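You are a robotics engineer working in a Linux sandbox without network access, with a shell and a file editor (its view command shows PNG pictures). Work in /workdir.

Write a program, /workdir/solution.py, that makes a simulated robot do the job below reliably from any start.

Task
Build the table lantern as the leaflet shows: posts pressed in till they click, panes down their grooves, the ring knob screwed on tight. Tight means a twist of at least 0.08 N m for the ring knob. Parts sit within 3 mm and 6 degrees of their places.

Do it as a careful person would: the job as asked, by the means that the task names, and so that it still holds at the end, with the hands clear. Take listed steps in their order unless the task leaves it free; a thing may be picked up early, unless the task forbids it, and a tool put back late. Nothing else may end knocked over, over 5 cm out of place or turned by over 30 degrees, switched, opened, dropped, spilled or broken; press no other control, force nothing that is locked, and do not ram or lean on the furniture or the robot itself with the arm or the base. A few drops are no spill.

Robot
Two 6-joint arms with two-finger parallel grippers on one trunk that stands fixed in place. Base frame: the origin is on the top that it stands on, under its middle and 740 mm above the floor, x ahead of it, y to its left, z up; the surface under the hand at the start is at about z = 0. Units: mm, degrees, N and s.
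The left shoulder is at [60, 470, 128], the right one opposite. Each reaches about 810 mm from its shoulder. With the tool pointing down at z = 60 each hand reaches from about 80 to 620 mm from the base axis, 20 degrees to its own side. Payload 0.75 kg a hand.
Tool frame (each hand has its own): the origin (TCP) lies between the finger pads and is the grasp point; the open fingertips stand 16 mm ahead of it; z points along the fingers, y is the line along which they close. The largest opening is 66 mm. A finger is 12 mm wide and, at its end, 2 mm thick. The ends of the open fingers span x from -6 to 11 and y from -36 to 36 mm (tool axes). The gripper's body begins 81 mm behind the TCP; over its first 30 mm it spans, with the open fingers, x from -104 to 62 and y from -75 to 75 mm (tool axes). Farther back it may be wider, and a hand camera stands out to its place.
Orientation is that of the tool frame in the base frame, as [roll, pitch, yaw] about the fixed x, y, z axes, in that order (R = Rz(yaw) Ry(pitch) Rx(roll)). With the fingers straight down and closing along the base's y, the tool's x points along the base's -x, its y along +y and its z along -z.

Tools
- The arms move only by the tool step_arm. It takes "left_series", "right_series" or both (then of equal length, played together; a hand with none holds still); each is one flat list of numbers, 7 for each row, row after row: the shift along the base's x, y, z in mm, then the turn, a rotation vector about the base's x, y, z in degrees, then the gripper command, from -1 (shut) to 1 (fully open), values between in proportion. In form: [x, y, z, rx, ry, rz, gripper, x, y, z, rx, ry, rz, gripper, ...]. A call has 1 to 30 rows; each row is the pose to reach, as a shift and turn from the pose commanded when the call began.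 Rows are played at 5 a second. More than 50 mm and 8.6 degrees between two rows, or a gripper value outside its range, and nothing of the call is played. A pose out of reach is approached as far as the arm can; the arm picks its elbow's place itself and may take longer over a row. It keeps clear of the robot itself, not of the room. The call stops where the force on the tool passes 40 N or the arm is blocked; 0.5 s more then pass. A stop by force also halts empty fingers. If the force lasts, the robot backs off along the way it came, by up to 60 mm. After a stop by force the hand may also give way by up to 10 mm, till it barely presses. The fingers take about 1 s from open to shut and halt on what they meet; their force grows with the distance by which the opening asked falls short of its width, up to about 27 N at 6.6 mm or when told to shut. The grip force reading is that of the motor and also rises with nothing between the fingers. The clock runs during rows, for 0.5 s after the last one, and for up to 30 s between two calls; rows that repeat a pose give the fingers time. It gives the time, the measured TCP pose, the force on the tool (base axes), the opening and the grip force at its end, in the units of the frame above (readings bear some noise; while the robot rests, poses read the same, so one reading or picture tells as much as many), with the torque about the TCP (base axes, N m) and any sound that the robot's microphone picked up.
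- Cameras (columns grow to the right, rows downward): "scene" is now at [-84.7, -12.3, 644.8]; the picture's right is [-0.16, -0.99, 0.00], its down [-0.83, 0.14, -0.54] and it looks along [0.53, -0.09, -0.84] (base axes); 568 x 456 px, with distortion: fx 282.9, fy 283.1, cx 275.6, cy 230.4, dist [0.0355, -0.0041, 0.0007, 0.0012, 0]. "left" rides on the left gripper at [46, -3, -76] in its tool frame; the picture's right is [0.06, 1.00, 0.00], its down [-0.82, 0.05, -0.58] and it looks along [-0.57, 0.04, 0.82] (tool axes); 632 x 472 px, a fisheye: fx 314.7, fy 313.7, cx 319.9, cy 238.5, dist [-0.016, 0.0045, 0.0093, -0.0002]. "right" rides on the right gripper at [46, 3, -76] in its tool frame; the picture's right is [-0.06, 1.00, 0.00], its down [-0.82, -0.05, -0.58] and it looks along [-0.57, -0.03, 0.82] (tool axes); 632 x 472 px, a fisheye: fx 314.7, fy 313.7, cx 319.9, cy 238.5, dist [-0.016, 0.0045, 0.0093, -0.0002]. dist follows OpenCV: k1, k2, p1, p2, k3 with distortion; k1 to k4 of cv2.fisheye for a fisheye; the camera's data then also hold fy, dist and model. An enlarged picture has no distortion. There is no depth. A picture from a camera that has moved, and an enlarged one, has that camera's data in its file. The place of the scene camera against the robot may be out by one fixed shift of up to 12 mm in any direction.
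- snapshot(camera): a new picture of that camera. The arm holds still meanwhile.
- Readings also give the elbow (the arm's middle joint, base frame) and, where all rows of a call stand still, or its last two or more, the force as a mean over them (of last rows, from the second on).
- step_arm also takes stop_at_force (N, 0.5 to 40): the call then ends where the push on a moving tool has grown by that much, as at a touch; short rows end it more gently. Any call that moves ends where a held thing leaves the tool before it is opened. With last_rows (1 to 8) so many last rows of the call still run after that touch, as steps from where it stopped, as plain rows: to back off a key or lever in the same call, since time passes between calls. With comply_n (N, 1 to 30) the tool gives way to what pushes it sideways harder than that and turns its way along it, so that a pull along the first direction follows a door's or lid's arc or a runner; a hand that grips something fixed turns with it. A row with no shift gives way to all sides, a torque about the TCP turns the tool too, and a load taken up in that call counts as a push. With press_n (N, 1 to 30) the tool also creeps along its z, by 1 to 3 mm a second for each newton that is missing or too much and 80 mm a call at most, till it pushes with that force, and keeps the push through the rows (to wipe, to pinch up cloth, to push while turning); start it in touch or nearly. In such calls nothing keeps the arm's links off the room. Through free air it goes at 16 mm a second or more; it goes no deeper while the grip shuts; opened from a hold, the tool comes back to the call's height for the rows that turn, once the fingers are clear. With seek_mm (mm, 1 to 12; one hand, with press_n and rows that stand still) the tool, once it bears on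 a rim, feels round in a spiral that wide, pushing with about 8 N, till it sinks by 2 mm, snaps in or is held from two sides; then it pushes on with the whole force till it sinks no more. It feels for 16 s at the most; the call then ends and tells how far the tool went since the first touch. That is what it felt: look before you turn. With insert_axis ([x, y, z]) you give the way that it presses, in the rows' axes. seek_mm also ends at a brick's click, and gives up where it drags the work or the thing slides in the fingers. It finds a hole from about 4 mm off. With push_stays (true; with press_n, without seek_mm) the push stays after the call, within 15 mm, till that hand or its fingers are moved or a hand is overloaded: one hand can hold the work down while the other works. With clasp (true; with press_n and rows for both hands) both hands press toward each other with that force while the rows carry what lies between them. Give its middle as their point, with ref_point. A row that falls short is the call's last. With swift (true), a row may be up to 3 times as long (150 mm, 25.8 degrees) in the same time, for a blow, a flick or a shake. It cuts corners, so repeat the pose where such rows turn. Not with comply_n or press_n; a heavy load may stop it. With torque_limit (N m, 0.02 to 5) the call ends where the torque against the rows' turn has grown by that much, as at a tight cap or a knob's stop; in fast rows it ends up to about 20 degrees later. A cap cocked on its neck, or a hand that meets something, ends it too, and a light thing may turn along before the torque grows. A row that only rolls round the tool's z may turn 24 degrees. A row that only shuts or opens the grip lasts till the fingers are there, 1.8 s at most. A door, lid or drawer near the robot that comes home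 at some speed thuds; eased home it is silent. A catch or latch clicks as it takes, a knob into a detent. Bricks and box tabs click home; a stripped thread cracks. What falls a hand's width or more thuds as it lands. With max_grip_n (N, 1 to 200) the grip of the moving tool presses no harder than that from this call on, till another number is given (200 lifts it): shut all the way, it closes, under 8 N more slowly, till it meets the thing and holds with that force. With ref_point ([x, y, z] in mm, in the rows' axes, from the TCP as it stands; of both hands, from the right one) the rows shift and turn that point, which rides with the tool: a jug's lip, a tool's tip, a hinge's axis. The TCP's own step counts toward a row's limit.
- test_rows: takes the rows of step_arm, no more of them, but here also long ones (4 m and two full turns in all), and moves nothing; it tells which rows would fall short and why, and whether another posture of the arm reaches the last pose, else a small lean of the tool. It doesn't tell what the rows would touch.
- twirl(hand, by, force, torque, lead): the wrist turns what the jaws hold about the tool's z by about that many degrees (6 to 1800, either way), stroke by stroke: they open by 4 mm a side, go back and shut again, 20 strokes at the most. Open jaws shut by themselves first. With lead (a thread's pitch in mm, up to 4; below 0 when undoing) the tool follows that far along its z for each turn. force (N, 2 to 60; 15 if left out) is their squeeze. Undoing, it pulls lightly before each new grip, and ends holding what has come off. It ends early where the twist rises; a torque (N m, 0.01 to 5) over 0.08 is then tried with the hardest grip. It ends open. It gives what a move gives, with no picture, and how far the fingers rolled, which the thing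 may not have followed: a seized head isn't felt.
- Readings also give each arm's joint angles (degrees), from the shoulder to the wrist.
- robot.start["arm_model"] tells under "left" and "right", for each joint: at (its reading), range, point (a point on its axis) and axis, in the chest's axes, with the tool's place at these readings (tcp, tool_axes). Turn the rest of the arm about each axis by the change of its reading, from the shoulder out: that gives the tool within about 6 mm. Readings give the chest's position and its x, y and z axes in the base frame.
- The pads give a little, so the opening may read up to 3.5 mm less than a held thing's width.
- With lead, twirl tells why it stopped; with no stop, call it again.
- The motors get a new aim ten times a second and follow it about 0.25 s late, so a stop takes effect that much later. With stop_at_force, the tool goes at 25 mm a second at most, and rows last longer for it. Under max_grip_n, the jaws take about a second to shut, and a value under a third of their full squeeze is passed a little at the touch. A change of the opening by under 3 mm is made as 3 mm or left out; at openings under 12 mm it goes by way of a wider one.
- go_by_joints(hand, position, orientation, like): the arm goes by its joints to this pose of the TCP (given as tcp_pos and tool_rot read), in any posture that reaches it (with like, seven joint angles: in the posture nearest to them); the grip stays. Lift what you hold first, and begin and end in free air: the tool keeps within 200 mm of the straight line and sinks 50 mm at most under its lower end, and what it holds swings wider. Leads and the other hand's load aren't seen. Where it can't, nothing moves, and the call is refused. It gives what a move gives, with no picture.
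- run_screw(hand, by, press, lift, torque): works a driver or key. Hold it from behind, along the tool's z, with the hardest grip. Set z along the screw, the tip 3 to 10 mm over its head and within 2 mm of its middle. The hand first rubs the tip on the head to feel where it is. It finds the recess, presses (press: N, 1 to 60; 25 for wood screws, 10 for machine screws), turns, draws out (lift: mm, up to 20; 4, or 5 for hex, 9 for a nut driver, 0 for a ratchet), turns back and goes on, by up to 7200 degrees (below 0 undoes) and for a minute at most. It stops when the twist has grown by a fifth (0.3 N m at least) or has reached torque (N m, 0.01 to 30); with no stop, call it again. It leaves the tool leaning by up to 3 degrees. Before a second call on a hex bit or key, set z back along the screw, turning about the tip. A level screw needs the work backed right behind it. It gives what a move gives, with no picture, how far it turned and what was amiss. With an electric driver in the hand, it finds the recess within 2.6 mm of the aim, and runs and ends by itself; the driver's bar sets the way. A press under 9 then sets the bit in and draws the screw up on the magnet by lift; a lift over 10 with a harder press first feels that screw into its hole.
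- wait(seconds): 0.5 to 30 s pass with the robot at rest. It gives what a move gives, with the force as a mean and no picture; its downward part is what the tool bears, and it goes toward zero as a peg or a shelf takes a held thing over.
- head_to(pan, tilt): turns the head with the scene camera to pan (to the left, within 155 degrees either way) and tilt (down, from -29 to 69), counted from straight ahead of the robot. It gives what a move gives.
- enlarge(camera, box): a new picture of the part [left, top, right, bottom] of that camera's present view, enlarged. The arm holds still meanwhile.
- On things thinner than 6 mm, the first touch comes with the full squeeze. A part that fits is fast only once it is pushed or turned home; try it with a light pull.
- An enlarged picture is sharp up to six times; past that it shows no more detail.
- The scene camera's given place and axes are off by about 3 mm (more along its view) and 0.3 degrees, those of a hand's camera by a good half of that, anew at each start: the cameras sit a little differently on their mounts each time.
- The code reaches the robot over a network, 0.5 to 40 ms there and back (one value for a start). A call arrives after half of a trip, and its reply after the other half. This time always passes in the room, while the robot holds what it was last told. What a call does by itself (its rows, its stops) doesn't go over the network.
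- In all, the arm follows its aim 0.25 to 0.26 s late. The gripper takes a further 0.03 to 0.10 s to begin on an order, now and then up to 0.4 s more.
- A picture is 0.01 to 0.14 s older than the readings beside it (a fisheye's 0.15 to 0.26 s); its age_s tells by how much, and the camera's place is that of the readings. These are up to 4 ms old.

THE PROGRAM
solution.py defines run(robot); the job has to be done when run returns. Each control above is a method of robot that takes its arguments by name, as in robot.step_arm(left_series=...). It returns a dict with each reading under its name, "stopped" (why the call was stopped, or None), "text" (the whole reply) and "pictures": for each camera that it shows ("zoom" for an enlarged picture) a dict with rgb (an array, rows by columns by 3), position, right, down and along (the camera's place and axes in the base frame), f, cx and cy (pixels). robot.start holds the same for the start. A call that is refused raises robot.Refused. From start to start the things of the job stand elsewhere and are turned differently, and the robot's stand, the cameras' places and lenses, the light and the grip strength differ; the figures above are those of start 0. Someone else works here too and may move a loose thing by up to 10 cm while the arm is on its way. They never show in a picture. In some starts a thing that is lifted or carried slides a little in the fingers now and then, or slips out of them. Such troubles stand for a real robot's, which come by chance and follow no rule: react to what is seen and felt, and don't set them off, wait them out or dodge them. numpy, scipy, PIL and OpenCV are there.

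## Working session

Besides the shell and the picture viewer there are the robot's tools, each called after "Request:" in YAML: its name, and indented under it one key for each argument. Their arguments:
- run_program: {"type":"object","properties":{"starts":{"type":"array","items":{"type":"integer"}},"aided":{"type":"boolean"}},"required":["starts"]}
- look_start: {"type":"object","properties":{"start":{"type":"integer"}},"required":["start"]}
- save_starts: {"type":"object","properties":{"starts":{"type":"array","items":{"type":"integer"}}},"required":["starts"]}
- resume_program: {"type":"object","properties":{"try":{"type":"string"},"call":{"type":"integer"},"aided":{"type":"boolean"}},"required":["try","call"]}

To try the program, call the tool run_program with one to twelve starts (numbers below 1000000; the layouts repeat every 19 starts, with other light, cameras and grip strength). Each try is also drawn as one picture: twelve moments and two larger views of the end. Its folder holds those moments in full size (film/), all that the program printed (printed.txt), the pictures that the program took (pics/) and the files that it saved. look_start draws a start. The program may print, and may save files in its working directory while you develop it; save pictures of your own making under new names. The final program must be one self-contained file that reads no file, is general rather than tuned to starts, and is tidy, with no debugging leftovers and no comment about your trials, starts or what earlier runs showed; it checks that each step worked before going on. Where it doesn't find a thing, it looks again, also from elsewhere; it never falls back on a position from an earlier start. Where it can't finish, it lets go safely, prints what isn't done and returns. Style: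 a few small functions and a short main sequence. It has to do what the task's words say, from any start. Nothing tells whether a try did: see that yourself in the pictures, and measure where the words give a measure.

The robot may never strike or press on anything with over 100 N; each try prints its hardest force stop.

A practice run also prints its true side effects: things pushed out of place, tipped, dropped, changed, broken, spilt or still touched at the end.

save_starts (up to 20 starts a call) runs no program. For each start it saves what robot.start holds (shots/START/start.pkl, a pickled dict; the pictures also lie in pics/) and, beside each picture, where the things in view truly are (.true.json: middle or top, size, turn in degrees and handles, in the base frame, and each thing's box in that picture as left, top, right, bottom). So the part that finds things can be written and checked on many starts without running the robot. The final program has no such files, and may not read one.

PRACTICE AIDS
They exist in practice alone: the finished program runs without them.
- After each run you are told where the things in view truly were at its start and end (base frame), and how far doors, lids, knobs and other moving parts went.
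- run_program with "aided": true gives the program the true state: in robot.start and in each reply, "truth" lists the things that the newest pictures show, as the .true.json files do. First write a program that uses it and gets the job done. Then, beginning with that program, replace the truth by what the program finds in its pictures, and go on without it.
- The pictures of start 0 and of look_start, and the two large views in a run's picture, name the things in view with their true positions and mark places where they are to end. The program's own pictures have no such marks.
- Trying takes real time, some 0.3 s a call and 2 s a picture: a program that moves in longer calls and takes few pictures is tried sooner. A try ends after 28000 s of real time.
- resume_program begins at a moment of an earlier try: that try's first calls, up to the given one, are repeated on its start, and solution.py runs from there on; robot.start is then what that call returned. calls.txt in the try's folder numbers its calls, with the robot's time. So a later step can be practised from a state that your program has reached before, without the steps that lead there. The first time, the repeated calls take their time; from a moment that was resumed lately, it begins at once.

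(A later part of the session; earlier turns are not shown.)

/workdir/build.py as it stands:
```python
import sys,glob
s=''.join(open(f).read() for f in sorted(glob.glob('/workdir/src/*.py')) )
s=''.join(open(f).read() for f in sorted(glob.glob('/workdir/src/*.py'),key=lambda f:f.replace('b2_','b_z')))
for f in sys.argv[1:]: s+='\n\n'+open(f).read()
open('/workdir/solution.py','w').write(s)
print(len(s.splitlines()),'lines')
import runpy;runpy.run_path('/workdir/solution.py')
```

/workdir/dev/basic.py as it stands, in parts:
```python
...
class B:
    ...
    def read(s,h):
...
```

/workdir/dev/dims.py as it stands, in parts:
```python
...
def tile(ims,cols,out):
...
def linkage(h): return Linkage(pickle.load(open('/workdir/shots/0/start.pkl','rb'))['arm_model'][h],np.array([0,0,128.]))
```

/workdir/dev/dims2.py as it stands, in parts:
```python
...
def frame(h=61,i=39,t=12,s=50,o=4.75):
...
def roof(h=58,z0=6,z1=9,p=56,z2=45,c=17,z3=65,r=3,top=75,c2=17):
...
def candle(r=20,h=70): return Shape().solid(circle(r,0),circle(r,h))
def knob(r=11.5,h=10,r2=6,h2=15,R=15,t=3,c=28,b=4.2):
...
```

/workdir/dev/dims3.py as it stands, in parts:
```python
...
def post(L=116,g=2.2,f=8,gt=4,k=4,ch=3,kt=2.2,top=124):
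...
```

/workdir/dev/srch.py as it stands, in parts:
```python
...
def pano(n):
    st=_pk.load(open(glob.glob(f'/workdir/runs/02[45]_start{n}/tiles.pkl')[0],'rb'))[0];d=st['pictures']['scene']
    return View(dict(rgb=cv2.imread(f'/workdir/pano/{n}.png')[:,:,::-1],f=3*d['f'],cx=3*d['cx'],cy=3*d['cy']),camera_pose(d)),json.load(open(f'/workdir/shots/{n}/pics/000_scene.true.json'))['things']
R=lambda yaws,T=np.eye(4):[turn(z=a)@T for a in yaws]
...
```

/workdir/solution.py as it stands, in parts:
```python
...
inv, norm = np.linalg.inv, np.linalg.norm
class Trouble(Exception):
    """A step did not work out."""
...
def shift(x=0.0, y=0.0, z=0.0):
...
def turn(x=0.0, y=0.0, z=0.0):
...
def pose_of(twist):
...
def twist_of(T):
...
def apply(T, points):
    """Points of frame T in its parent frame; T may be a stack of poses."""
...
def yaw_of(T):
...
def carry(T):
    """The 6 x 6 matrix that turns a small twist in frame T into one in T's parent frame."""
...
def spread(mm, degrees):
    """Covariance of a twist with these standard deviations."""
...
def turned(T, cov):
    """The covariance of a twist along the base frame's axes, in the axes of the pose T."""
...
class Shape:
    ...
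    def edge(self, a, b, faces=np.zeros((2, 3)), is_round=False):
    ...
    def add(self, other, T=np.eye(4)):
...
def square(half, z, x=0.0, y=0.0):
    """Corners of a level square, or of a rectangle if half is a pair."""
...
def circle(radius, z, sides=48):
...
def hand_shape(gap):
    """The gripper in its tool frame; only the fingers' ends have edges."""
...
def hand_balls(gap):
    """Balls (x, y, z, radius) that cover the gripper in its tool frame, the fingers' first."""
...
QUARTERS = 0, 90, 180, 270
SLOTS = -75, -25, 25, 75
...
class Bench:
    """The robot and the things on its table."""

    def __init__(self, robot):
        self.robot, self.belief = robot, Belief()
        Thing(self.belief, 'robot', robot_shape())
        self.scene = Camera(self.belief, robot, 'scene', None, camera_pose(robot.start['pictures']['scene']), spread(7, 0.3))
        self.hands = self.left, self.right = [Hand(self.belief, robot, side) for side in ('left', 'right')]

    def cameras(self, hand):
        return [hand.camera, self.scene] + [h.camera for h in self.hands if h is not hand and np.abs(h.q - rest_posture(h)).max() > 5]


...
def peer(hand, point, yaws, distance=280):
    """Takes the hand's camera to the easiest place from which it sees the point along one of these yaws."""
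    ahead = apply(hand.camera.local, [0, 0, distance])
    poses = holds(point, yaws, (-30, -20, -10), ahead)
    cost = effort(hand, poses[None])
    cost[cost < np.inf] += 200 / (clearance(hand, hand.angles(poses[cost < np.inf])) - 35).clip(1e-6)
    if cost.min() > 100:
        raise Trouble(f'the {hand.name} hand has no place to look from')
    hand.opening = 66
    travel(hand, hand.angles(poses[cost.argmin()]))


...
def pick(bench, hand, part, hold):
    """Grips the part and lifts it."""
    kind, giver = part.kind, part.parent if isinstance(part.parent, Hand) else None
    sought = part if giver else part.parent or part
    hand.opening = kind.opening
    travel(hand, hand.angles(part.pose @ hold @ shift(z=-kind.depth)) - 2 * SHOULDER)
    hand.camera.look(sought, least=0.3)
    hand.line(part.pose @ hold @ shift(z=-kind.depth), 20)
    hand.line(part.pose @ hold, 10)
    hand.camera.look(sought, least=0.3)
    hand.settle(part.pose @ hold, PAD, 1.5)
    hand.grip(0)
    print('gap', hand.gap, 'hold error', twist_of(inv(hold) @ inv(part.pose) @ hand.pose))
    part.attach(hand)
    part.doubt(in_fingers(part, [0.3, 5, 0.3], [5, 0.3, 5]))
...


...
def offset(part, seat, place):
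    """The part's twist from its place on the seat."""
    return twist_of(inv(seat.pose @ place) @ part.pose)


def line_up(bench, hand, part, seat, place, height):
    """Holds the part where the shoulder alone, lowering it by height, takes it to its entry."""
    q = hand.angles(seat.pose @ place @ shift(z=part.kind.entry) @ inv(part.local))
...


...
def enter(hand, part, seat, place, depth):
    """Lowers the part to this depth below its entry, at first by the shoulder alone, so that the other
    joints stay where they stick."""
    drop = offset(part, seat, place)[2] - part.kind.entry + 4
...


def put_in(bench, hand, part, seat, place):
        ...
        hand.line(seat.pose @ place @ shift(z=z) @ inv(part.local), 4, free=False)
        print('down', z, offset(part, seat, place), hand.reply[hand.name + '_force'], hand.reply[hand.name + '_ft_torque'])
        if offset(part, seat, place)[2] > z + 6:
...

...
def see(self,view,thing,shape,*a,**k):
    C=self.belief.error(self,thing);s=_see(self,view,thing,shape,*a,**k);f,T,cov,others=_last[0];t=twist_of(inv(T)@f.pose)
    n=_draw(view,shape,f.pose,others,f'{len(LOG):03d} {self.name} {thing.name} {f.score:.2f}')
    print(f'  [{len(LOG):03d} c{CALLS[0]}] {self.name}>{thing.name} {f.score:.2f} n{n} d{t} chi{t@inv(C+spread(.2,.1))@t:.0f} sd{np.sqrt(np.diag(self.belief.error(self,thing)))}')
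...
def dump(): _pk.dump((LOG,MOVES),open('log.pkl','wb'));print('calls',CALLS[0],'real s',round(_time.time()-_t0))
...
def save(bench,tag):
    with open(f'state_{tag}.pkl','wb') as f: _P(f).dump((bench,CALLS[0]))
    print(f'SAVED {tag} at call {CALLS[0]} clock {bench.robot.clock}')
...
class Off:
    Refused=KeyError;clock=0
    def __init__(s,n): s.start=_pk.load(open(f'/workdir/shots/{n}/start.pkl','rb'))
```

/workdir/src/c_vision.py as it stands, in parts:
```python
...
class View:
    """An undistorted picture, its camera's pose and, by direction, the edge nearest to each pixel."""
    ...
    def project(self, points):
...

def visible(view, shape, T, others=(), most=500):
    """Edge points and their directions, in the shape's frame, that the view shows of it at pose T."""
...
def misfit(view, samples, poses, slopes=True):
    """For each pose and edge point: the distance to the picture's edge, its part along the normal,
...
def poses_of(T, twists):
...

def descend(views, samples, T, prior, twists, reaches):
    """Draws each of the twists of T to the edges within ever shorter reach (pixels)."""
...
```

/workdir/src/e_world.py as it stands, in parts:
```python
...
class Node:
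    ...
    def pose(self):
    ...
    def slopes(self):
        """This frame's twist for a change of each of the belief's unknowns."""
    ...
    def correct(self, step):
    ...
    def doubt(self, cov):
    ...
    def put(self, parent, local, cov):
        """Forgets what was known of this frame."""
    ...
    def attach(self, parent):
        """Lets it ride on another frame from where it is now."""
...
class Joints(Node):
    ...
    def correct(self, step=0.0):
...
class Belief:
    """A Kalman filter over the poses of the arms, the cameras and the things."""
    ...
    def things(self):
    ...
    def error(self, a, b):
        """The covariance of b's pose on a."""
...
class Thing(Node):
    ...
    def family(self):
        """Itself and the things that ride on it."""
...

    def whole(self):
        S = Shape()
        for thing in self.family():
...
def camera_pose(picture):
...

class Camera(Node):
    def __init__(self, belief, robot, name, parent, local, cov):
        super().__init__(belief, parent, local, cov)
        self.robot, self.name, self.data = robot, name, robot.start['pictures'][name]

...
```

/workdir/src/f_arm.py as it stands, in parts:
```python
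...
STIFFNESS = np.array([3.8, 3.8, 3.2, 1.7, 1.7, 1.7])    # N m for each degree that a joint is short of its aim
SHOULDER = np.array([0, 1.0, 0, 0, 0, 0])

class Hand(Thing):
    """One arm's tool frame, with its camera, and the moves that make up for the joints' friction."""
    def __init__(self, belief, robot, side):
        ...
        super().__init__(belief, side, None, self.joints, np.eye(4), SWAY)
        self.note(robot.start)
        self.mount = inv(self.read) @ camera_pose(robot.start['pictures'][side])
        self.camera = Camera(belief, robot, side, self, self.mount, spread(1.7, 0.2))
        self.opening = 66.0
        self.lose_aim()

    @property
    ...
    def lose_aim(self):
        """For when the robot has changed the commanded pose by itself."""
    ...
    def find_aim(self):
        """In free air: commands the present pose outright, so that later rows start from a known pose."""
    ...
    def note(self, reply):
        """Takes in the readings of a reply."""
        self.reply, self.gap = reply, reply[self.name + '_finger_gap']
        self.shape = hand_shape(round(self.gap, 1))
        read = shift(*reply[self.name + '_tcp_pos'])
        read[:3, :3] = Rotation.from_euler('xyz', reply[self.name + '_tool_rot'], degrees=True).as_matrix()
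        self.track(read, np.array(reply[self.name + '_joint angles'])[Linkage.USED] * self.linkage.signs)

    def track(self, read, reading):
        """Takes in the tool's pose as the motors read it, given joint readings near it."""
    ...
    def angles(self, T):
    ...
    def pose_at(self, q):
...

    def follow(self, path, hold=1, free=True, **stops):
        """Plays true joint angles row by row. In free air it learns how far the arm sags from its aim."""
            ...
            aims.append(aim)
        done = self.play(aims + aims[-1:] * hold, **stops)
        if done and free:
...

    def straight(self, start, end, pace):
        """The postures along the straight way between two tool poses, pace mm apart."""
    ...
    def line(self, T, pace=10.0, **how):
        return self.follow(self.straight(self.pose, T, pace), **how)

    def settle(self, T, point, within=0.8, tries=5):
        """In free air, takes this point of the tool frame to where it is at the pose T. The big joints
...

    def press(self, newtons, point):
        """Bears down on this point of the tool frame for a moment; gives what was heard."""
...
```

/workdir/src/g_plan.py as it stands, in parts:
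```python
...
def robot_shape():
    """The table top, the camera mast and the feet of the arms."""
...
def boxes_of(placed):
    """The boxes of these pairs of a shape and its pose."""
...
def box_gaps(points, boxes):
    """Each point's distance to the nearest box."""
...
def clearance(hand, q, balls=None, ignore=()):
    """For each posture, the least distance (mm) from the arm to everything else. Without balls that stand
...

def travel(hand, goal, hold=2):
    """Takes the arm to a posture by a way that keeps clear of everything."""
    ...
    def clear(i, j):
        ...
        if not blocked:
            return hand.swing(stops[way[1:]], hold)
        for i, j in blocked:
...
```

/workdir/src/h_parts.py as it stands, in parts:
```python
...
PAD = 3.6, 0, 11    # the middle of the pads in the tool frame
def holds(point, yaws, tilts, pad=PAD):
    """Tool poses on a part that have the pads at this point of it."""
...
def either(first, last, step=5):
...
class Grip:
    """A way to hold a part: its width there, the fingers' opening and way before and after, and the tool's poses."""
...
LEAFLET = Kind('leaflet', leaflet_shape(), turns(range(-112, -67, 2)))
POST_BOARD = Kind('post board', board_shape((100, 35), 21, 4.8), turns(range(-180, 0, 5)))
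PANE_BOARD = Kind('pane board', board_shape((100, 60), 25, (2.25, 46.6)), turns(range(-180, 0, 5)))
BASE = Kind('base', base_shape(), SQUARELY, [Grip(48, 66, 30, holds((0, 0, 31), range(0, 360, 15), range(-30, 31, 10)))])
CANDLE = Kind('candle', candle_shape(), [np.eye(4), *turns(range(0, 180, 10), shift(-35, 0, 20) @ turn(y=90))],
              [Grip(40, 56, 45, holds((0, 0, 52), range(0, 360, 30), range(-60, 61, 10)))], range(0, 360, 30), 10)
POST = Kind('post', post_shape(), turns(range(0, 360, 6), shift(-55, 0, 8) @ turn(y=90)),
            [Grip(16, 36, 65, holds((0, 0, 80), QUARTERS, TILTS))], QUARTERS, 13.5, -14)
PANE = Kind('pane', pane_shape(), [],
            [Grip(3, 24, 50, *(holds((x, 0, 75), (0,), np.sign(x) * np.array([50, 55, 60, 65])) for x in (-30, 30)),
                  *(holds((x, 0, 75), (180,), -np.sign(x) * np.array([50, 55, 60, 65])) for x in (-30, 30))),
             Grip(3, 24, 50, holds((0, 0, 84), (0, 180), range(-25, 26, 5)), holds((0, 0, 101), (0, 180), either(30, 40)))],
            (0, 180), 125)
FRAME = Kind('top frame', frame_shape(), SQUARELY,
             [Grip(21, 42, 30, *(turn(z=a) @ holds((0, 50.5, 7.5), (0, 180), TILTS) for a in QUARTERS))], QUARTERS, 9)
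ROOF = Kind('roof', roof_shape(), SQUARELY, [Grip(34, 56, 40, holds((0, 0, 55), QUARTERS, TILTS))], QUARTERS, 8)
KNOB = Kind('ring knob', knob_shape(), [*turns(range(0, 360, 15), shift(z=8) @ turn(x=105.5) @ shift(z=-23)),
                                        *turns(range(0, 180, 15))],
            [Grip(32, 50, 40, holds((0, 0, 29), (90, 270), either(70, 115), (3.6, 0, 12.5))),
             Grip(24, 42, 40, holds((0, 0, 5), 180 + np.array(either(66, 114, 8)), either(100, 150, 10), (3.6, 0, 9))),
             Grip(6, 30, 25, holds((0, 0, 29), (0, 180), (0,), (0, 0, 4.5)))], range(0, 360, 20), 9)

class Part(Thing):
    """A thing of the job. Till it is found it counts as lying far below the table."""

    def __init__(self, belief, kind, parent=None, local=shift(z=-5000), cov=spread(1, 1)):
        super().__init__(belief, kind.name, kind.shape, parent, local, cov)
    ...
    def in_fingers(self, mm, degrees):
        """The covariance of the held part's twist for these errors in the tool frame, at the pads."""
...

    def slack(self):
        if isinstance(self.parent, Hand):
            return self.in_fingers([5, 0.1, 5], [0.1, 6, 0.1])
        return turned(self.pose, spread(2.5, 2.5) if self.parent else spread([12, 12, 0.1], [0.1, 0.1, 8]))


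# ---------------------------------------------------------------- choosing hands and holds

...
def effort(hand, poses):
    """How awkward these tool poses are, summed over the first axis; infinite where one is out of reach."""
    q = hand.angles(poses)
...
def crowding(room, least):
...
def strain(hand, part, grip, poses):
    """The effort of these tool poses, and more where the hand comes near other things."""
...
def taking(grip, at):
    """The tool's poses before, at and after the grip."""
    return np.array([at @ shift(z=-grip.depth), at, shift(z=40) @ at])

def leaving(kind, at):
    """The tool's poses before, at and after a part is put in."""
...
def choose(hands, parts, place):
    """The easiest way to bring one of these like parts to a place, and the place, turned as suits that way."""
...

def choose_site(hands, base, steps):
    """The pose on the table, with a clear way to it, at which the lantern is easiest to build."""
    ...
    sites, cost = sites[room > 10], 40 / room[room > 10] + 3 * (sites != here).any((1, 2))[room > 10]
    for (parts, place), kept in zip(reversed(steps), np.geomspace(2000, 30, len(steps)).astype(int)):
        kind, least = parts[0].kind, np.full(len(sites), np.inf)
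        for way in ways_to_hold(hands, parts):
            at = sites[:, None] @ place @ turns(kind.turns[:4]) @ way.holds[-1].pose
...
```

```bash
cd /workdir && python3 - <<'EOF'
s=open('src/e_world.py').read()
a=s.index('class Camera(Node):')
s=s[:a]+'''def stitched(tiles, f):
    """One picture of focal length f, put together from enlarged pictures of one camera."""
    starts = [-np.array([t['cx'], t['cy']]) * f / t['f'] for t in tiles]
    low = np.min(starts, 0)
    size = np.max([s + np.multiply(t['rgb'].shape[1::-1], f / t['f']) for s, t in zip(starts, tiles)], 0) - low
    rgb = np.zeros((int(size[1]), int(size[0]), 3), np.uint8)
    for start, t in zip(starts, tiles):
        move = np.c_[np.eye(2) * f / t['f'], start - low]
        cv2.warpAffine(t['rgb'], move, rgb.shape[1::-1], rgb, borderMode=cv2.BORDER_TRANSPARENT)
    return dict(rgb=rgb, f=f, cx=-low[0], cy=-low[1])


FOUND = 0.5     # the share of a thing's edges that a picture must show


class Camera(Node):
    def __init__(self, belief, robot, name, parent, local, cov):
        super().__init__(belief, parent, local, cov)
        self.robot, self.name, self.data = robot, name, robot.start['pictures'][name]

    def view(self, points, f=0):
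        """An enlarged picture of these points (None if they are out of sight), of focal length f if one is given."""
        p, size = apply(inv(self.pose), points), self.data['rgb'].shape[1::-1]
        off = np.hypot(p[:, 0], p[:, 1]) + 1e-9
        angle = np.arctan2(off, p[:, 2])
        radius = self.data['f'] * (angle if self.parent else np.tan(angle))
        pixels = (p[:, :2] * (radius / off)[:, None] + [self.data['cx'], self.data['cy']])[angle < 0.95]
        low, high = np.clip([pixels.min(0, initial=1e4), pixels.max(0, initial=0)], 0, size)
        if min(high - low) < 8:
            return None
        counts = np.ceil((high - low) / size * f / self.data['f']).clip(1).astype(int)
        boxes = [np.clip(low + (high - low) * np.add(cell, [[0], [1]]) / counts + [[-8], [8]], 0, size)
                 for cell in np.ndindex(*counts)]
        tiles = [self.robot.enlarge(camera=self.name, box=box.astype(int).ravel().tolist())['pictures']['zoom']
                 for box in boxes]
        if self.parent:
            self.parent.track(camera_pose(tiles[0]) @ inv(self.parent.mount), self.parent.joints.reading)
        return View(stitched(tiles, f) if f else tiles[0], self.pose)

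    def others(self, thing):
        return [(t.shape, t.pose) for t in self.belief.things() if t not in thing.family()]

    def see(self, view, thing):
        """Fits the thing, with what rides on it, to the view and learns from that; tells whether it was found."""
        view.pose, shape = self.pose, thing.whole()
        cov = 3 * self.belief.error(self, thing) + spread(0.3, 0.2)
        found = fit(view, shape, thing.pose, cov, self.others(thing))
        if 0 < found.score < 0.75:
            moved = fit(view, shape, thing.pose, cov + thing.slack(), self.others(thing))
            if moved.score > max(found.score + 0.12, FOUND + 0.05):
                thing.doubt(thing.slack())
                found = moved
        return self.learn(thing, found)

    def learn(self, thing, found):
        if found.score >= FOUND:
            self.belief.learn(self, thing, inv(self.pose) @ found.pose, found.sureness / 12)
        return found.score >= FOUND

    def discover(self, view, part):
        """Searches the whole view for a part that rests on the table; tells whether it was found."""
        view.pose = self.pose
        rest, found = search(view, part.whole(), part.kind.rests, self.others(part))
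        if found.score >= FOUND:
            part.put(None, rest, turned(rest, spread([10, 10, 0.2], [0.1, 0.1, 6])))
        return self.learn(part, found)

    def look(self, *things):
        """Looks at the things in one picture; tells for each whether it was found."""
        points = []
        for thing in things:
            unsure = 2.5 * np.sqrt(np.diag(self.belief.error(self, thing))[:3]) + 6
            points += [apply(thing.pose, thing.whole().points[::8] + unsure * corner)
                       for corner in itertools.product((-1, 1), repeat=3)]
        view = self.view(np.vstack(points))
        return [view is not None and self.see(view, thing) for thing in things]
'''
s=s.replace('''    def whole(self):
''','''    def slack(self):
        """The covariance of the twist by which it may have moved unseen."""
        return spread(1, 1)

    def whole(self):
        """Its shape with all that rides on it."""
''')
open('src/e_world.py','w').write(s)

s=open('src/c_vision.py').read()
a=s.index('def descend(')
s=s[:a]+'''def match(distance, reach):
    """The share of the edge points that lie within about this reach (pixels) of an edge."""
    return np.exp(-(distance / reach) ** 2 / 2).mean(1)


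def descend(view, samples, T, prior, twists, reaches):
    """Draws each of the twists of T to the edges within ever shorter reach."""
    for reach in reaches:
        distance, across, slope = (x.astype(float) for x in misfit(view, samples, poses_of(T, twists)))
        weight = 1 / (1 + (distance / reach) ** 2) ** 2
        pull = (slope * weight[..., None]).transpose(0, 2, 1) / (reach ** 2 * max(1, distance.shape[1] / 150))
        sureness = pull @ slope
        twists = twists + np.linalg.solve(sureness + prior, pull @ across[..., None] - prior @ twists[..., None])[..., 0]
    return twists, match(distance, reach), sureness


Fit = collections.namedtuple('Fit', 'pose score sureness', defaults=(0.0, None))


def fit(view, shape, T, cov, others, tries=2500):
    """The shape's pose near T, the share of its edges found there and the pose's inverse covariance;
    cov is the covariance of T's error as a twist in the shape's frame."""
    samples, prior, random = visible(view, shape, T, others, 200), inv(cov), np.random.default_rng(0)
    if len(samples[0]) < 20:
        return Fit(T)
    slope = misfit(view, samples, T[None])[2][0]
    reach = np.clip(np.sqrt(np.mean((slope @ cov * slope).sum(1))) / 4, 2, 14)
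    twists = random.multivariate_normal(np.zeros(6), cov, tries, method='cholesky')
    score = match(misfit(view, [s[::2] for s in samples], poses_of(T, twists), False), reach)
    twists = np.vstack([np.zeros(6), twists[np.argsort(-score)[:60]]])
    twists, score, _ = descend(view, samples, T, prior, twists, np.geomspace(1.5 * reach, 1.5, 9))
    for count in (40, 20):
        best = twists[np.argmax(score - 0.004 * (twists @ prior * twists).sum(1))]
        samples = visible(view, shape, T @ pose_of(best), others, 500)
        if len(samples[0]) < 20:
            return Fit(T)
        sureness = descend(view, samples, T, prior, best[None], [4.0])[2][0]
        twists = np.vstack([best, random.multivariate_normal(best, inv(sureness / 30 + prior), count, method='cholesky')])
        twists, score, sureness = descend(view, samples, T, prior, twists, [3, 2, 1.5, 1, 1, 1])
    i = np.argmax(score - 0.004 * (twists @ prior * twists).sum(1))
    return Fit(T @ pose_of(twists[i]), score[i], sureness[i])


def search(view, shape, rests, others):
    """Where on the table, and in which of these resting poses, a shape fits best; and that fit."""
    steps, likely = np.array(list(itertools.product(range(-78, 80, 4), repeat=2))), []
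    for x, y, rest in itertools.product(range(20, 680, 160), range(-480, 481, 160), rests):
        poses = np.tile(shift(x, y) @ rest, (len(steps), 1, 1))
        samples = visible(view, shape, poses[0], (), 64)
        if len(samples[0]) >= 20:
            poses[:, :2, 3] += steps
            poses = poses[np.argsort(-match(misfit(view, [s[::4] for s in samples], poses, False), 3.5))[:80]]
            score = match(misfit(view, samples, poses, False), 3.5)
            likely.append((score.max(), poses[score.argmax()]))
    likely = [T for _, T in sorted(likely, key=lambda c: -c[0])[:200]
              if box_gaps(apply(T, shape.points.mean(0, keepdims=True)), boxes_of(others)) > 5]
    fits = [(T, fit(view, shape, T, turned(T, spread([3, 3, 6], [0.7, 0.7, 5])), others, 200)) for T in likely[:16]]
    return max(fits, key=lambda c: c[1].score, default=(None, Fit(None)))
'''
s=s.replace("def visible(view, shape, T, others=(), most=500):","def visible(view, shape, T, others, most):")
open('src/c_vision.py','w').write(s)

s=open('src/f_arm.py').read()
s=s.replace('''        self.opening = 66.0
        self.lose_aim()
''','''        self.opening, self.other = 66.0, None
        self.lose_aim()
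''')
s=s.replace('''        self.note(robot.start)
''','''        self.heard = ''
        self.note(robot.start)
''')
s=s.replace('''        self.shape = hand_shape(round(self.gap, 1))
''','''        self.shape = hand_shape(round(self.gap, 1))
        self.heard += reply.get('text', '').partition('heard:')[2].partition('\\n')[0]
''')
a=s.index("        done = self.play(aims + aims[-1:] * hold");b=s.index("    def straight(")
s=s[:a]+'''        self.play(aims + aims[-1:] * hold)
        if free and self.aim_known:
            self.bias = self.bias + 0.4 * used * (at - self.joints.reading)

    def play(self, aims):
        """Commands these joint angles."""
        for first in range(0, len(aims), 30):
            start, rows = self.linkage.tool(self.aim), []
            for self.aim in aims[first:first + 30]:
                T = self.linkage.tool(self.aim)
                rows += [*(T - start)[:3, 3], *twist_of(T @ inv(start))[3:], self.opening / 33 - 1]
            self.note(self.robot.step_arm(**{self.name + '_series': [float(x) for x in rows]}))
            if self.reply['stopped'] or 'out of reach' in self.reply['text']:
                self.lose_aim()
            if self.reply['stopped']:
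                raise Trouble(f'the {self.name} arm was {self.reply["stopped"]}')

    def swing(self, postures):
        """Goes through the postures by the joints."""
        path = []
        for a, b in itertools.pairwise([self.q, *postures]):
            ways = np.array([self.linkage.slopes(q) @ (b - a) for q in np.linspace(a, b, 5)])
            rows = int(max(norm(ways[:, :3], axis=1).max() / 36, norm(ways[:, 3:], axis=1).max() / 6.5)) + 1
            path += [*np.linspace(a, b, rows + 1)[1:], b]
        self.follow(path, 2)

'''+s[b:]
s=s.replace("def follow(self, path, hold=1, free=True, **stops):","def follow(self, path, hold=1, free=True):")
s=s.replace("        return self.follow(self.straight(self.pose, T, pace), **how)","        self.follow(self.straight(self.pose, T, pace), **how)")
a=s.index("    def press(")
s=s[:a]+'''    def lean(self, newtons, point):
        """The change of aim with which this point of the tool frame bears down that much harder."""
        J = carry(shift(*-apply(self.pose, point)) @ self.pose) @ self.linkage.slopes(self.q)
        return -np.degrees(J[2] * newtons / 1000) / STIFFNESS

    def grip(self, opening):
        self.opening = opening
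        self.play([self.aim] * 3)

    def spin(self, degrees, extra=0.0):
        """Rolls the tool about its own axis."""
        aim = self.aim + extra
        rows = int(np.ceil(abs(degrees) / 22.5))
        self.play([aim, *(aim + ROLL * degrees * (i + 1) / rows for i in range(rows))])
'''
s=s.replace("SHOULDER = np.array([0, 1.0, 0, 0, 0, 0])","SHOULDER, ROLL = np.eye(6)[[1, 5]]")
open('src/f_arm.py','w').write(s)
s=open('src/g_plan.py').read()
s=s.replace("def travel(hand, goal, hold=2):","def travel(hand, goal):").replace("hand.swing(stops[way[1:]], hold)","hand.swing(stops[way[1:]])")
open('src/g_plan.py','w').write(s)
s=open('src/h_parts.py').read()
s=s.replace("local=shift(z=-5000)","local=shift(z=5000)").replace("lying far below the table","being far above the table")
s=s.replace("Grip(6, 30, 25,","Grip(6, 30, 15,")
s=s.replace("np.array([at @ shift(z=-grip.depth), at, shift(z=40) @ at])","np.array([at @ shift(z=-grip.depth - 15), at, shift(z=40) @ at])")
s=s.replace('''    for (parts, place), kept in zip(reversed(steps), np.geomspace(2000, 30, len(steps)).astype(int)):
        kind, least = parts[0].kind, np.full(len(sites), np.inf)
''','''    for (parts, place), kept in zip(reversed(steps), np.geomspace(1500, 40, len(steps)).astype(int)):
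        kind, least = parts[0].kind, np.full(len(sites), np.inf)
''')
open('src/h_parts.py','w').write(s)
EOF
cat > src/j_job.py <<'EOF'


# ---------------------------------------------------------------- finding the things

TABLE = np.array([*itertools.product(range(-40, 601, 80), range(-560, 561, 80), (0, 100)), (700, -300, 280), (700, 300, 280)])


class Bench:
    """The robot and the things on its table."""

    def __init__(self, robot):
        belief = Belief()
        Thing(belief, 'robot', robot_shape())
        self.scene = Camera(belief, robot, 'scene', None, camera_pose(robot.start['pictures']['scene']), spread(7, 0.3))
        self.hands = self.left, self.right = [Hand(belief, robot, side) for side in ('left', 'right')]
        self.left.other, self.right.other = self.right, self.left
        self.parts = [Part(belief, kind) for kind in (LEAFLET, BASE, POST_BOARD, PANE_BOARD, ROOF, FRAME, CANDLE, KNOB)]
        _, self.base, self.post_board, self.pane_board, self.roof, self.frame, self.candle, self.knob = self.parts
        self.posts = [Part(belief, POST, self.post_board, shift(x, 0, 21), spread([0.4, 0.4, 0.2], 1)) for x in SLOTS]
        self.panes = [Part(belief, PANE, self.pane_board, shift(x, 0, 25) @ turn(y=-1.75) @ turn(z=90) @ shift(z=-18),
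                           spread([0.7, 0.5, 0.3], [1.5, 0.2, 0.4])) for x in SLOTS]


def park(hand):
    rest = np.array([5 * hand.linkage.signs[0], -35, 75, 0, 110, 0])
    if np.abs(hand.q - rest).max() > 5:
        travel(hand, rest)


def peer(hand, point, yaws=range(0, 360, 15), distance=280):
    """Takes the hand's camera to the easiest place from which it sees the point along one of these yaws."""
    poses = holds(point, yaws, (-30, -20, -10, 0), apply(hand.camera.local, [0, 0, distance]))
    cost = effort(hand, poses[None])
    cost[cost < np.inf] += 25 * crowding(clearance(hand, hand.angles(poses[cost < np.inf]), hand_balls(66)), 35)
    if cost.min() == np.inf:
        raise Trouble(f'the {hand.name} hand has no place to look from')
    hand.opening = 66
    travel(hand, hand.angles(poses[cost.argmin()]))


def find(bench, parts):
    """Looks for the parts all over the table, with the scene camera and, failing that, with the hands' cameras."""
    for hand in (None, bench.right, bench.left):
        if hand:
            peer(hand, hand.linkage.shoulder * [4, 0.4, 0], distance=480)
        camera = hand.camera if hand else bench.scene
        view = camera.view(TABLE, 500 if hand else 850)
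        parts = [p for p in parts if not camera.see(view, p) and not camera.discover(view, p)]
        if hand:
            park(hand)
        if not parts:
            return
    raise Trouble(f'cannot find the {parts[0].name}')


def survey(bench):
    """Finds everything, and learns how each arm errs from looks at things that the scene camera has seen."""
    for hand in bench.hands:
        hand.find_aim()
        hand.swing([hand.q - 15 * SHOULDER])
        park(hand)
        hand.camera.look(hand)
    find(bench, bench.parts)
    for hand, thing in ((bench.right, bench.roof), (bench.left, bench.post_board)):
        for target in (thing, bench.base):
            with contextlib.suppress(Trouble):
                peer(hand, target.pose[:3, 3], distance=330)
                hand.camera.look(target)
        park(hand)


def confirm(cameras, *things):
    """Looks at the things with each camera; one of them at least must find each."""
    for thing, found in zip(things, np.any([camera.look(*things) for camera in cameras], 0)):
        if not found:
            raise Trouble(f'the {thing.name} is not where it was expected')


def find_wick(bench, candle):
    """Tells the ends of a lying candle apart by the pale wick."""
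    hand, flip = bench.left if candle.pose[1, 3] > 0 else bench.right, shift(z=70) @ turn(y=180)
    peer(hand, apply(candle.pose, [0, 0, 35]), yaw_of(candle.pose @ turn(y=-90)) + np.array([0, 180, *either(15, 165, 150)]), 240)
    if (inv(candle.pose) @ hand.camera.pose)[2, 3] < 35:
        candle.put(None, candle.pose @ flip, candle.slack() / 4 + spread(0.2, 0.2))
    confirm([hand.camera], candle)
    spots = apply(candle.pose, [[x, y, 72] for x, y in itertools.product(np.linspace(-5, 5, 21), repeat=2)])
    view = hand.camera.view(apply(candle.pose, circle(25, 70)))
    u, v = np.clip(view.project(spots), 0, view.size - 1).astype(int).T
    paleness = cv2.blur(view.rgb, (3, 3))[v, u, 2] / (cv2.blur(view.rgb, (3, 3))[v, u, 0] + 1.0)
    DBG.append(np.percentile(paleness, [50, 97]))
    if np.percentile(paleness, 97) < 1.2 * np.median(paleness):
        candle.put(None, candle.pose @ flip, candle.slack() / 16 + spread(0.2, 0.2))


# ---------------------------------------------------------------- taking and passing

def holding(hand, part):
    return part.parent is hand and max(part.grip.width - 5, part.grip.width / 3) < hand.gap < part.grip.width + 3


def check_hold(hand, part):
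    if not holding(hand, part):
        raise Trouble(f'the {part.name} is not in the fingers')


def grab(part, hand, grip, hold, seen):
    """Closes the hand on the part, guided by looks at the things in seen."""
    hand.opening = grip.opening
    travel(hand, hand.angles(part.pose @ hold @ shift(z=-grip.depth - 15)))
    if not hand.camera.look(*seen)[0]:
        raise Trouble(f'the {seen[0].name} is not where it was expected')
    hand.line(part.pose @ hold @ shift(z=-grip.depth), 20)
    hand.line(part.pose @ hold, 10)
    hand.camera.look(*seen)
    hand.settle(part.pose @ hold, PAD, 1.5)
    hand.grip(0)
    part.attach(hand)
    part.grip = grip
    part.doubt(part.in_fingers([0.3, 5, 0.3], [5, 0.3, 5]))
    hand.belief.learn(hand, part, inv(hold), inv(part.in_fingers([100, 0.3, 100], [0.3, 100, 0.4])))
    check_hold(hand, part)


def pick(part, hand, grip, hold):
    """Grips the part and lifts it clear of where it stood."""
    seen = [part.parent, part] if part.parent else [part]
    part.origin = part.parent, part.local
    grab(part, hand, grip, hold, seen)
    hand.line(shift(z=40) @ hand.pose, 6, hold=2)
    check_hold(hand, part)


def hand_over(part, taker, grip, hold):
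    """Passes the part to the other hand in the air."""
    giver, random = taker.other, np.random.default_rng(0)
    park(taker)
    meetings = poses_of(shift(300, 0, 240), np.c_[random.uniform(-130, 130, (8000, 3)),
                                                  Rotation.random(8000, 0).as_rotvec(degrees=True)])
    giving = np.array([meetings @ inv(part.local) @ shift(z=z) for z in (0, -60)])
    getting = np.array([meetings @ hold @ shift(z=z) for z in (0, -grip.depth - 15)])
    cost = effort(giver, giving) + effort(taker, getting)
    cost += meetings[:, 2, 2] < (0.8 if part.kind is PANE else -1)
    best = np.argsort(cost)[:min(60, np.isfinite(cost).sum())]
    room = np.minimum(clearance(giver, giver.angles(giving[:, best])),
                      clearance(taker, taker.angles(getting[:, best]), grip.balls, [part])).min(0)
    if not (room > 30).any():
        raise Trouble(f'the hands cannot meet to pass the {part.name}')
    travel(giver, giver.angles(giving[0, best[np.argmin(cost[best] + 10 * crowding(room, 30))]]))
    check_hold(giver, part)
    part.doubt(part.in_fingers(0.5, 2))
    giver.camera.look(part)
    opening = part.grip.opening
    grab(part, taker, grip, hold, [giver] if part.kind is PANE else [part])
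    giver.grip(opening)
    giver.line(giver.pose @ shift(z=-60), 12)
    park(giver)


def move_base(bench, steps):
    """Drags the base, bearing half its weight, till it stands where the hands reach all its places."""
    base, grip = bench.base, BASE.grips[0]
    for _ in range(4):
        site = choose_site(bench.hands, base, steps)
        if norm(twist_of(inv(base.pose) @ site)) < 5:
            return
        ends = np.array([base.pose @ grip.holds @ shift(z=-grip.depth - 15), base.pose @ grip.holds, site @ grip.holds])
        along = np.abs(ends[1, :, :3, 1] @ (site - base.pose)[:3, 3])
        cost = np.array([strain(hand, base, grip, ends) - along / 30 for hand in bench.hands])
        h, i = np.unravel_index(cost.argmin(), cost.shape)
        hand = bench.hands[h]
        grab(base, hand, grip, grip.holds[i], [base])
        lift = hand.lean(-6, PAD)
        hand.bias = hand.bias + lift
        hand.play([hand.aim + lift] * 2)
        for _ in range(2):
            hand.line(site @ inv(base.local), 5, free=False)
        hand.bias = hand.bias - lift
        hand.play([hand.aim - lift] * 2)
        hand.grip(grip.opening)
        flat = shift(*base.pose[:2, 3]) @ turn(z=yaw_of(base.pose))
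        base.put(None, flat, spread([5, 5, 0.2], [0.1, 0.1, 8]))
        hand.line(hand.pose @ shift(z=-grip.depth - 15))
        hand.camera.look(base)
        park(hand)
        confirm([bench.scene], base)


# ---------------------------------------------------------------- putting in

def offset(part, seat, place):
    """The part's twist from its place on the seat."""
    return twist_of(inv(seat.pose @ place) @ part.pose)


def lowering(hand, part, mm):
    """The turn of the shoulder that lowers the part by so much."""
    return SHOULDER * np.degrees(mm / norm((part.pose[:3, 3] - hand.linkage.shoulder)[:2]))


def line_up(hand, part, seat, place, height):
    """Holds the part where the shoulder alone, lowering it by height, takes it to its entry."""
    q = hand.angles(seat.pose @ place @ shift(z=part.kind.entry) @ inv(part.local)) - lowering(hand, part, height)
    hand.settle(hand.pose_at(q), apply(part.local, [0, 0, part.kind.foot]))


def enter(hand, part, seat, place, depth):
    """Lowers the part to this depth below its entry, at first by the shoulder alone, so that the other
    joints stay where they stick; tells whether it went in."""
    drop = offset(part, seat, place)[2] - part.kind.entry + 4
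    arc = np.linspace(hand.q, hand.q + lowering(hand, part, drop), 5)[1:]
    end = seat.pose @ place @ shift(z=part.kind.entry - depth) @ inv(part.local)
    hand.follow([*arc, arc[-1], *hand.straight(hand.pose_at(arc[-1]), end, 3)], free=False)
    return offset(part, seat, place)[2] < part.kind.entry - 4.5


def put_in(bench, hand, part, seat, place):
    """Brings the held part over its place, watched by the other hand's camera too, and slides it home."""
    kind, entry = part.kind, seat.pose @ place @ shift(z=part.kind.entry)
    travel(hand, hand.angles(entry @ inv(part.local)) - 3 * SHOULDER)
    check_hold(hand, part)
    yaws = yaw_of(entry) + np.array(either(45, 135, 15)) if kind is PANE else range(0, 360, 15)
    with contextlib.suppress(Trouble):
        peer(hand.other, apply(entry, [0, 0, 10]), yaws)
    cameras = [hand.camera, hand.other.camera, bench.scene]
    for _ in range(4):
        part.doubt(part.in_fingers([1.5, 0.2, 1.5], [0.3, 1.5, 0.3]))
        confirm(cameras, seat, part)
        line_up(hand, part, seat, place, 5)
        confirm(cameras[:2], seat) if 0 else [c.look(seat, part) for c in cameras[:2]]
        line_up(hand, part, seat, place, 4)
        hand.heard = ''
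        if enter(hand, part, seat, place, 10):
            break
        hand.line(seat.pose @ place @ shift(z=kind.entry + 12) @ inv(part.local), 5)
        check_hold(hand, part)
    else:
        raise Trouble(f'the {part.name} does not enter')
    for z in [z for z in (105, 80, 40, -2) if z < kind.entry and kind is not KNOB]:
        hand.line(seat.pose @ place @ shift(z=z) @ inv(part.local), 4, free=False)
        if offset(part, seat, place)[2] > z + 7:
            raise Trouble(f'the {part.name} sticks')
    return cameras


def press_home(hand, post):
    """Bears down on the post, harder each time, till it clicks."""
    for newtons in (10, 14, 18, 22, 26):
        if 'snap' not in hand.heard and 'click' not in hand.heard:
            aim, lean = hand.aim, hand.lean(newtons, post.local[:3, 3])
            hand.play([aim + share * lean for share in (0.3, 0.6, 0.8, 0.9, 1, 1, 1, 1, 0.6, 0.3, 0)])
    if 'snap' not in hand.heard and 'click' not in hand.heard:
        raise Trouble('a post does not click')


def screw_on(hand, knob, roof, place):
    """Turns the knob down its stud, half a turn for each grip, till it twists the fingers apart."""
    turned_by, held, hold = 0, hand.gap, inv(knob.local)
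    push = hand.lean(2, PAD)
    while turned_by < 3600:
        step = 90 if turned_by < 1700 else 15
        if hand.q[5] + step > 165:
            hand.grip(46)
            hand.spin(-180)
            knob.attach(roof)
            axis = roof.pose @ place @ shift(z=max(0, 6.4 - turned_by / 360))
            tool = axis @ turn(z=yaw_of(inv(axis) @ hand.pose @ turn(y=180))) @ KNOB.grips[-1].holds[0]
            hand.settle(tool, (0, 0, 0), 1.5)
            hand.grip(0)
            knob.put(hand, inv(KNOB.grips[-1].holds[0]), spread(1, 1))
            check_hold(hand, knob)
            held, push = hand.gap, hand.lean(2, PAD)
        hand.spin(step, push)
        turned_by, push = turned_by + step, 0
        DBG.append(('screw', turned_by, hand.gap, hand.reply[hand.name + '_ft_torque'], hand.reply[hand.name + '_force'], offset(knob, roof, place)[:3]))
        if hand.gap > held + 0.4 and abs(hand.reply[hand.name + '_ft_torque'][2]) > 0.25:
            return hand.spin(-8)
    raise Trouble('the knob does not get tight')


def let_go(hand, part, seat, place, cameras):
    """Opens, withdraws and sees that the part sits in its place."""
    hand.line(hand.pose @ shift(z=-0.5), free=False)
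    hand.grip(part.grip.opening)
    if part.kind is KNOB:
        place = place @ turn(z=yaw_of(inv(seat.pose @ place) @ part.pose))
    part.put(seat, place, spread(1, [1, 1, 8 if part.kind is KNOB else 1]))
    hand.line(hand.pose @ shift(z=-part.grip.depth), 12, hold=2)
    confirm(cameras, seat, part)
    miss = offset(part, seat, place)
    if norm(miss[:3]) > 2.5 or norm(miss[3:5]) > 4:
        raise Trouble(f'the {part.name} does not sit in its place')


def install(bench, parts, seat, place):
    """Puts one of these like parts in its place, and strikes it from the list."""
    for hand in bench.hands:
        park(hand)
    if parts[0].kind is CANDLE and parts[0].pose[2, 2] < 0.5:
        find_wick(bench, parts[0])
    (_, part, chain), place = choose(bench.hands, parts, seat.pose @ place)
    hand, place = chain[-1].hand, inv(seat.pose) @ place
    pick(part, *chain[0])
    for hold in chain[1:]:
        hand_over(part, *hold)
    if part.kind is KNOB:
        place = place @ turn(z=hand.angles(seat.pose @ place @ inv(part.local))[5] + 150)
    cameras = put_in(bench, hand, part, seat, place)
    if part.kind is POST:
        press_home(hand, part)
    if part.kind is KNOB:
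        screw_on(hand, part, seat, place)
    let_go(hand, part, seat, place, cameras)
    parts.remove(part)


# ---------------------------------------------------------------- the job

def places(bench):
    """The leaflet's steps: the like parts of which one is taken, and its place on the base; far corners first."""
    corners = sorted(square(50, 24), key=lambda p: -norm(apply(bench.base.pose, p) - bench.left.linkage.shoulder))
    return ([([bench.candle], shift(z=24))] + [(bench.posts, shift(*corner)) for corner in corners]
            + [(bench.panes, turn(z=yaw) @ shift(0, 50, 24)) for yaw in QUARTERS]
            + [([bench.frame], shift(z=139.3)), ([bench.roof], shift(z=143.3)), ([bench.knob], shift(z=209.3))])


def run(robot):
    bench = Bench(robot)
    try:
        survey(bench)
        move_base(bench, places(bench))
        for parts, place in places(bench):
            if parts[0] is bench.knob:
                install(bench, parts, bench.roof, shift(z=66))
            else:
                install(bench, parts, bench.base, place)
        for hand in bench.hands:
            park(hand)
    except Trouble as trouble:
        print('Not finished:', trouble)
EOF
sed -i 's/^        confirm(cameras\[:2\], seat) if 0 else \[c.look(seat, part) for c in cameras\[:2\]\]/        for camera in cameras[:2]:\n            camera.look(seat, part)/' src/j_job.py
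cat > dev/hooks.py <<'EOF'
# ---- development hooks (never part of the final file)
import pickle as _pk, os as _os, time as _time, sys as _sys, traceback as _tb
np.set_printoptions(precision=1,suppress=True,linewidth=220)
LOG=[];CALLS=[0];_t0=_time.time();_F=[None]
def say(*a):
    if _F[0] is None: _F[0]=open('log.txt','w') if 'runs' in _os.getcwd() else _sys.stdout
    print(*a,file=_F[0],flush=True)
class _Dbg(list):
    def append(s,x): say('    dbg',*(x if isinstance(x,tuple) else [x]))
DBG=_Dbg()
class Counted:
    def __init__(s,robot): s._r=robot;s.start=robot.start;s.Refused=robot.Refused;s.truth=robot.start.get('truth');s.clock=0
    def __getattr__(s,n):
        if n.startswith('__'): raise AttributeError(n)
        f=getattr(s._r,n)
        def g(**k):
            try: r=f(**k)
            except s.Refused as e: CALLS[0]+=1;say('   !! refused',n,e);raise
            CALLS[0]+=1
            if r.get('truth'): s.truth=r['truth']
            s.clock=r.get('clock',s.clock)
            if r.get('stopped') or 'out of reach' in r.get('text',''): say('   !!',n,r.get('stopped'),[l[:200] for l in r['text'].split('\n') if 'out of reach' in l])
            snd=[l for l in r.get('text','').split('\n') if 'heard' in l]
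            if snd: say('   ~~',snd)
            return r
        return g
def _draw(view,shape,T,others,name):
    im=((view.rgb/255.)**0.7*255).astype(np.uint8)[:,:,::-1].copy()
    s=visible(view,shape,T,others,1500)
    if len(s[0]):
        d=misfit(view,s,T[None],False)[0]
        for p,e in zip(view.project(apply(T,s[0])),d): cv2.circle(im,tuple(np.rint(p).astype(int)),0 if e<1.5 else 1,(0,255,0) if e<1.5 else (0,0,255),-1)
    cv2.putText(im,name,(65,18),0,.55,(0,255,255),1)
    _os.makedirs('fits',exist_ok=True);cv2.imwrite('fits/'+name.split(' ')[0]+'.jpg',im,[1,88]);return len(s[0])
_fit=fit;_last=[]
def fit(view,shape,T,cov,others,*a):
    f=_fit(view,shape,T,cov,others,*a)
    if not a: _last.append(f.score)
    _V[:]=view,shape,others;return f
_V=[]
_learn=Camera.learn
def learn(self,thing,f):
    if f.pose is None: say('  not found',thing.name);return False
    C=self.belief.error(self,thing);t=twist_of(inv(thing.pose)@f.pose);view,shape,others=_V;sc='/'.join('%.2f'%x for x in _last);_last.clear()
    if f.score==0: say(f'  [--- c{CALLS[0]}] {self.name}>{thing.name} hidden');return False
    n=_draw(view,shape,f.pose,others,f'{len(LOG):03d} {self.name} {thing.name} {f.score:.2f}');r=_learn(self,thing,f)
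    say(f'  [{len(LOG):03d} c{CALLS[0]}] {self.name}>{thing.name} {sc or "%.2f"%f.score} n{n} d{t} chi{t@inv(C+spread(.2,.1))@t:.0f} sd{np.sqrt(np.diag(self.belief.error(self,thing)))}'+('' if r else ' NO'))
    LOG.append(0);return r
Camera.learn=learn
def _wrap(name,before=None,after=None):
    f=globals()[name]
    def g(*a,**k):
        if before: before(*a,**k)
        r=f(*a,**k)
        if after: after(r,*a,**k)
        return r
    globals()[name]=g
def _ft(h): return h.reply[h.name+'_force'],h.reply[h.name+'_ft_torque']
def _stamp(): return f'c{CALLS[0]} t{_B[0].left.robot.clock:.0f} r{_time.time()-_t0:.0f}'
_B=[None];_N=[0]
def _inst(b,parts,seat,place): _N[0]+=1;save(b,'%02d'%_N[0]);say('==',_N[0],parts[0].name,_stamp())
_wrap('install',_inst)
_wrap('move_base',lambda b,s:(save(b,'00'),say('== base',_stamp())))
_wrap('choose',None,lambda r,*a:say(' way %.1f'%r[0].cost,[(h.hand.name,twist_of(h.pose).round().tolist()) for h in r[0].holds]))
_wrap('choose_site',None,lambda r,h,b,s:say(' site',twist_of(r),'from',twist_of(b.pose),_stamp()))
_wrap('grab',None,lambda r,p,h,g,hold,seen:say(' grabbed gap',h.gap,'hold err',twist_of(inv(hold)@inv(p.local)),'grip',h.reply[h.name+'_grip_force']))
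_wrap('pick',None,lambda r,p,h,*a:say(' lifted',h.gap,*_ft(h),_stamp()))
_wrap('line_up',None,lambda r,h,p,s,pl,z:say(' hover',offset(p,s,pl),'q',h.q))
_wrap('enter',None,lambda r,h,p,s,pl,z:say(' enter',r,offset(p,s,pl),*_ft(h)))
_wrap('put_in',lambda b,h,p,s,pl:say(' put_in',_stamp()),lambda r,b,h,p,s,pl:say(' down',offset(p,s,pl),*_ft(h),h.gap))
_wrap('let_go',None,lambda r,h,p,s,pl,c:say(' sits',offset(p,s,pl)))
_wrap('peer',None,lambda r,h,*a,**k:say(' peer',h.name,h.q))
_Ti=Trouble.__init__
def _ti(s,*a): say(' TROUBLE',*a,'c%d'%CALLS[0]);_Ti(s,*a)
Trouble.__init__=_ti
def true_pose(t):
    x,y,z=t['centre'];n=t['name']
    if 'knob' in n: return shift(x,y,z)@turn(z=t['yaw'])@turn(x=t['tilt']+.5*(t['tilt']>100))@shift(z=-23)
    if 'bees' in n and t['tilt']>80: return shift(x,y,0)@turn(z=t['yaw']+90)@shift(-35,0,20)@turn(y=90)
    dz={'cast':17,'snow':57,'bees':35,'top ':6,'corn':56,'post':10.5,'pane':12.5}.get(n[:4],37.5 if 'roof' in n else 132.5)
    T=shift(x,y,z-dz)@turn(z=t['yaw'])
    if abs(T[2,3])<1.1: T[2,3]=0
    return T
class _P(_pk.Pickler):
    def persistent_id(s,o):
        if isinstance(o,Counted): return 'robot'
        if isinstance(o,type) and globals().get(o.__name__) is o: return o.__name__
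        if isinstance(o,(Kind,Grip,Shape)):
            for k,v in globals().items():
                if v is o: return k
                if isinstance(v,Kind):
                    if v.shape is o: return k+'.shape'
                    for i,g in enumerate(v.grips):
                        if g is o: return f'{k}.grips[{i}]'
def save(bench,tag):
    with open(f'state_{tag}.pkl','wb') as f: _P(f).dump((bench,CALLS[0],_N[0]))
def load(robot,path):
    class U(_pk.Unpickler):
        def persistent_load(s,k): return robot if k=='robot' else eval(k)
    bench,CALLS[0],n=U(open(path,'rb')).load();_N[0]=max(n-1,0);_B[0]=bench
    return bench
class Off:
    Refused=KeyError;clock=0
    def __init__(s,n): s.start=_pk.load(open(f'/workdir/shots/{n}/start.pkl','rb'))
def offline(n):
    import json
    tr=json.load(open(f'/workdir/shots/{n}/pics/000_scene.true.json'))['things'];b=Bench(Off(n))
    for p in b.parts: p.put(None,true_pose([t for t in tr if p.name in t['name']][0]),spread(1,1))
    for h in b.hands: h.joints.reading=np.array([5*h.linkage.signs[0],-35,75,0,110,0.]);h.joints.correct()
    return b
_Bi=Bench.__init__
def _bi(s,r): _B[0]=s;_Bi(s,r)
Bench.__init__=_bi
_run=run
def run(robot):
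    try: _run(Counted(robot))
    except Exception: say(_tb.format_exc());raise
    finally: say('END',_stamp());print('END',_stamp(),'step',_N[0])
EOF
python3 build.py dev/hooks.py && cat > dev/site.py <<'EOF'
exec(open('/workdir/solution.py').read())
import warnings;warnings.simplefilter('ignore')
say=lambda *a:None
for n in map(int,_sys.argv[1:]):
    t0=_time.time();b=offline(n);here=b.base.pose;out=[]
    try:
        S=choose_site(b.hands,b.base,places(b));b.base.local=S;t1=_time.time()
        for parts,place in places(b):
            w,pl=choose(b.hands,parts,S@place);out.append('%s%.1f'%(''.join(h.hand.name[0] for h in w.holds),w.cost+effort(w.holds[-1].hand,leaving(w.part.kind,pl@w.holds[-1].pose))))
            w.part.put(b.base,inv(S)@pl,spread(1,1));parts.remove(w.part)
    except Trouble as e: out.append(str(e));S=b.base.pose
    print(n,S[:2,3],(S-here)[:2,3],twist_of(S@inv(here))[5].round(),*out,'%.0fs %.0fs'%(t1-t0,_time.time()-t1),flush=True)
EOF
export OMP_NUM_THREADS=1 OPENBLAS_NUM_THREADS=1 && (python3 dev/site.py 9 7 > /tmp/s1.txt 2>&1 & python3 dev/site.py 10 18 > /tmp/s2.txt 2>&1; wait); cat /tmp/s1.txt /tmp/s2.txt
```

```text
1576 lines
9 [270.  10.] [-87.  55.] -45.0 r3.2 l3.2 l2.2 l3.0 l2.0 l2.9 lr12.6 l1.7 l1.9 r2.7 r2.3 rl12.1 7s 6s
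7 [291.  15.] [0. 0.] 0.0 there is no place for the lantern that the hands reach -6s 13s
Traceback (most recent call last):
  File "/workdir/dev/site.py", line 12, in <module>
    print(n,S[:2,3],(S-here)[:2,3],twist_of(S@inv(here))[5].round(),*out,'%.0fs %.0fs'%(t1-t0,_time.time()-t1),flush=True)
                                                                                        ^^
NameError: name 't1' is not defined. Did you mean: 't0'?
```

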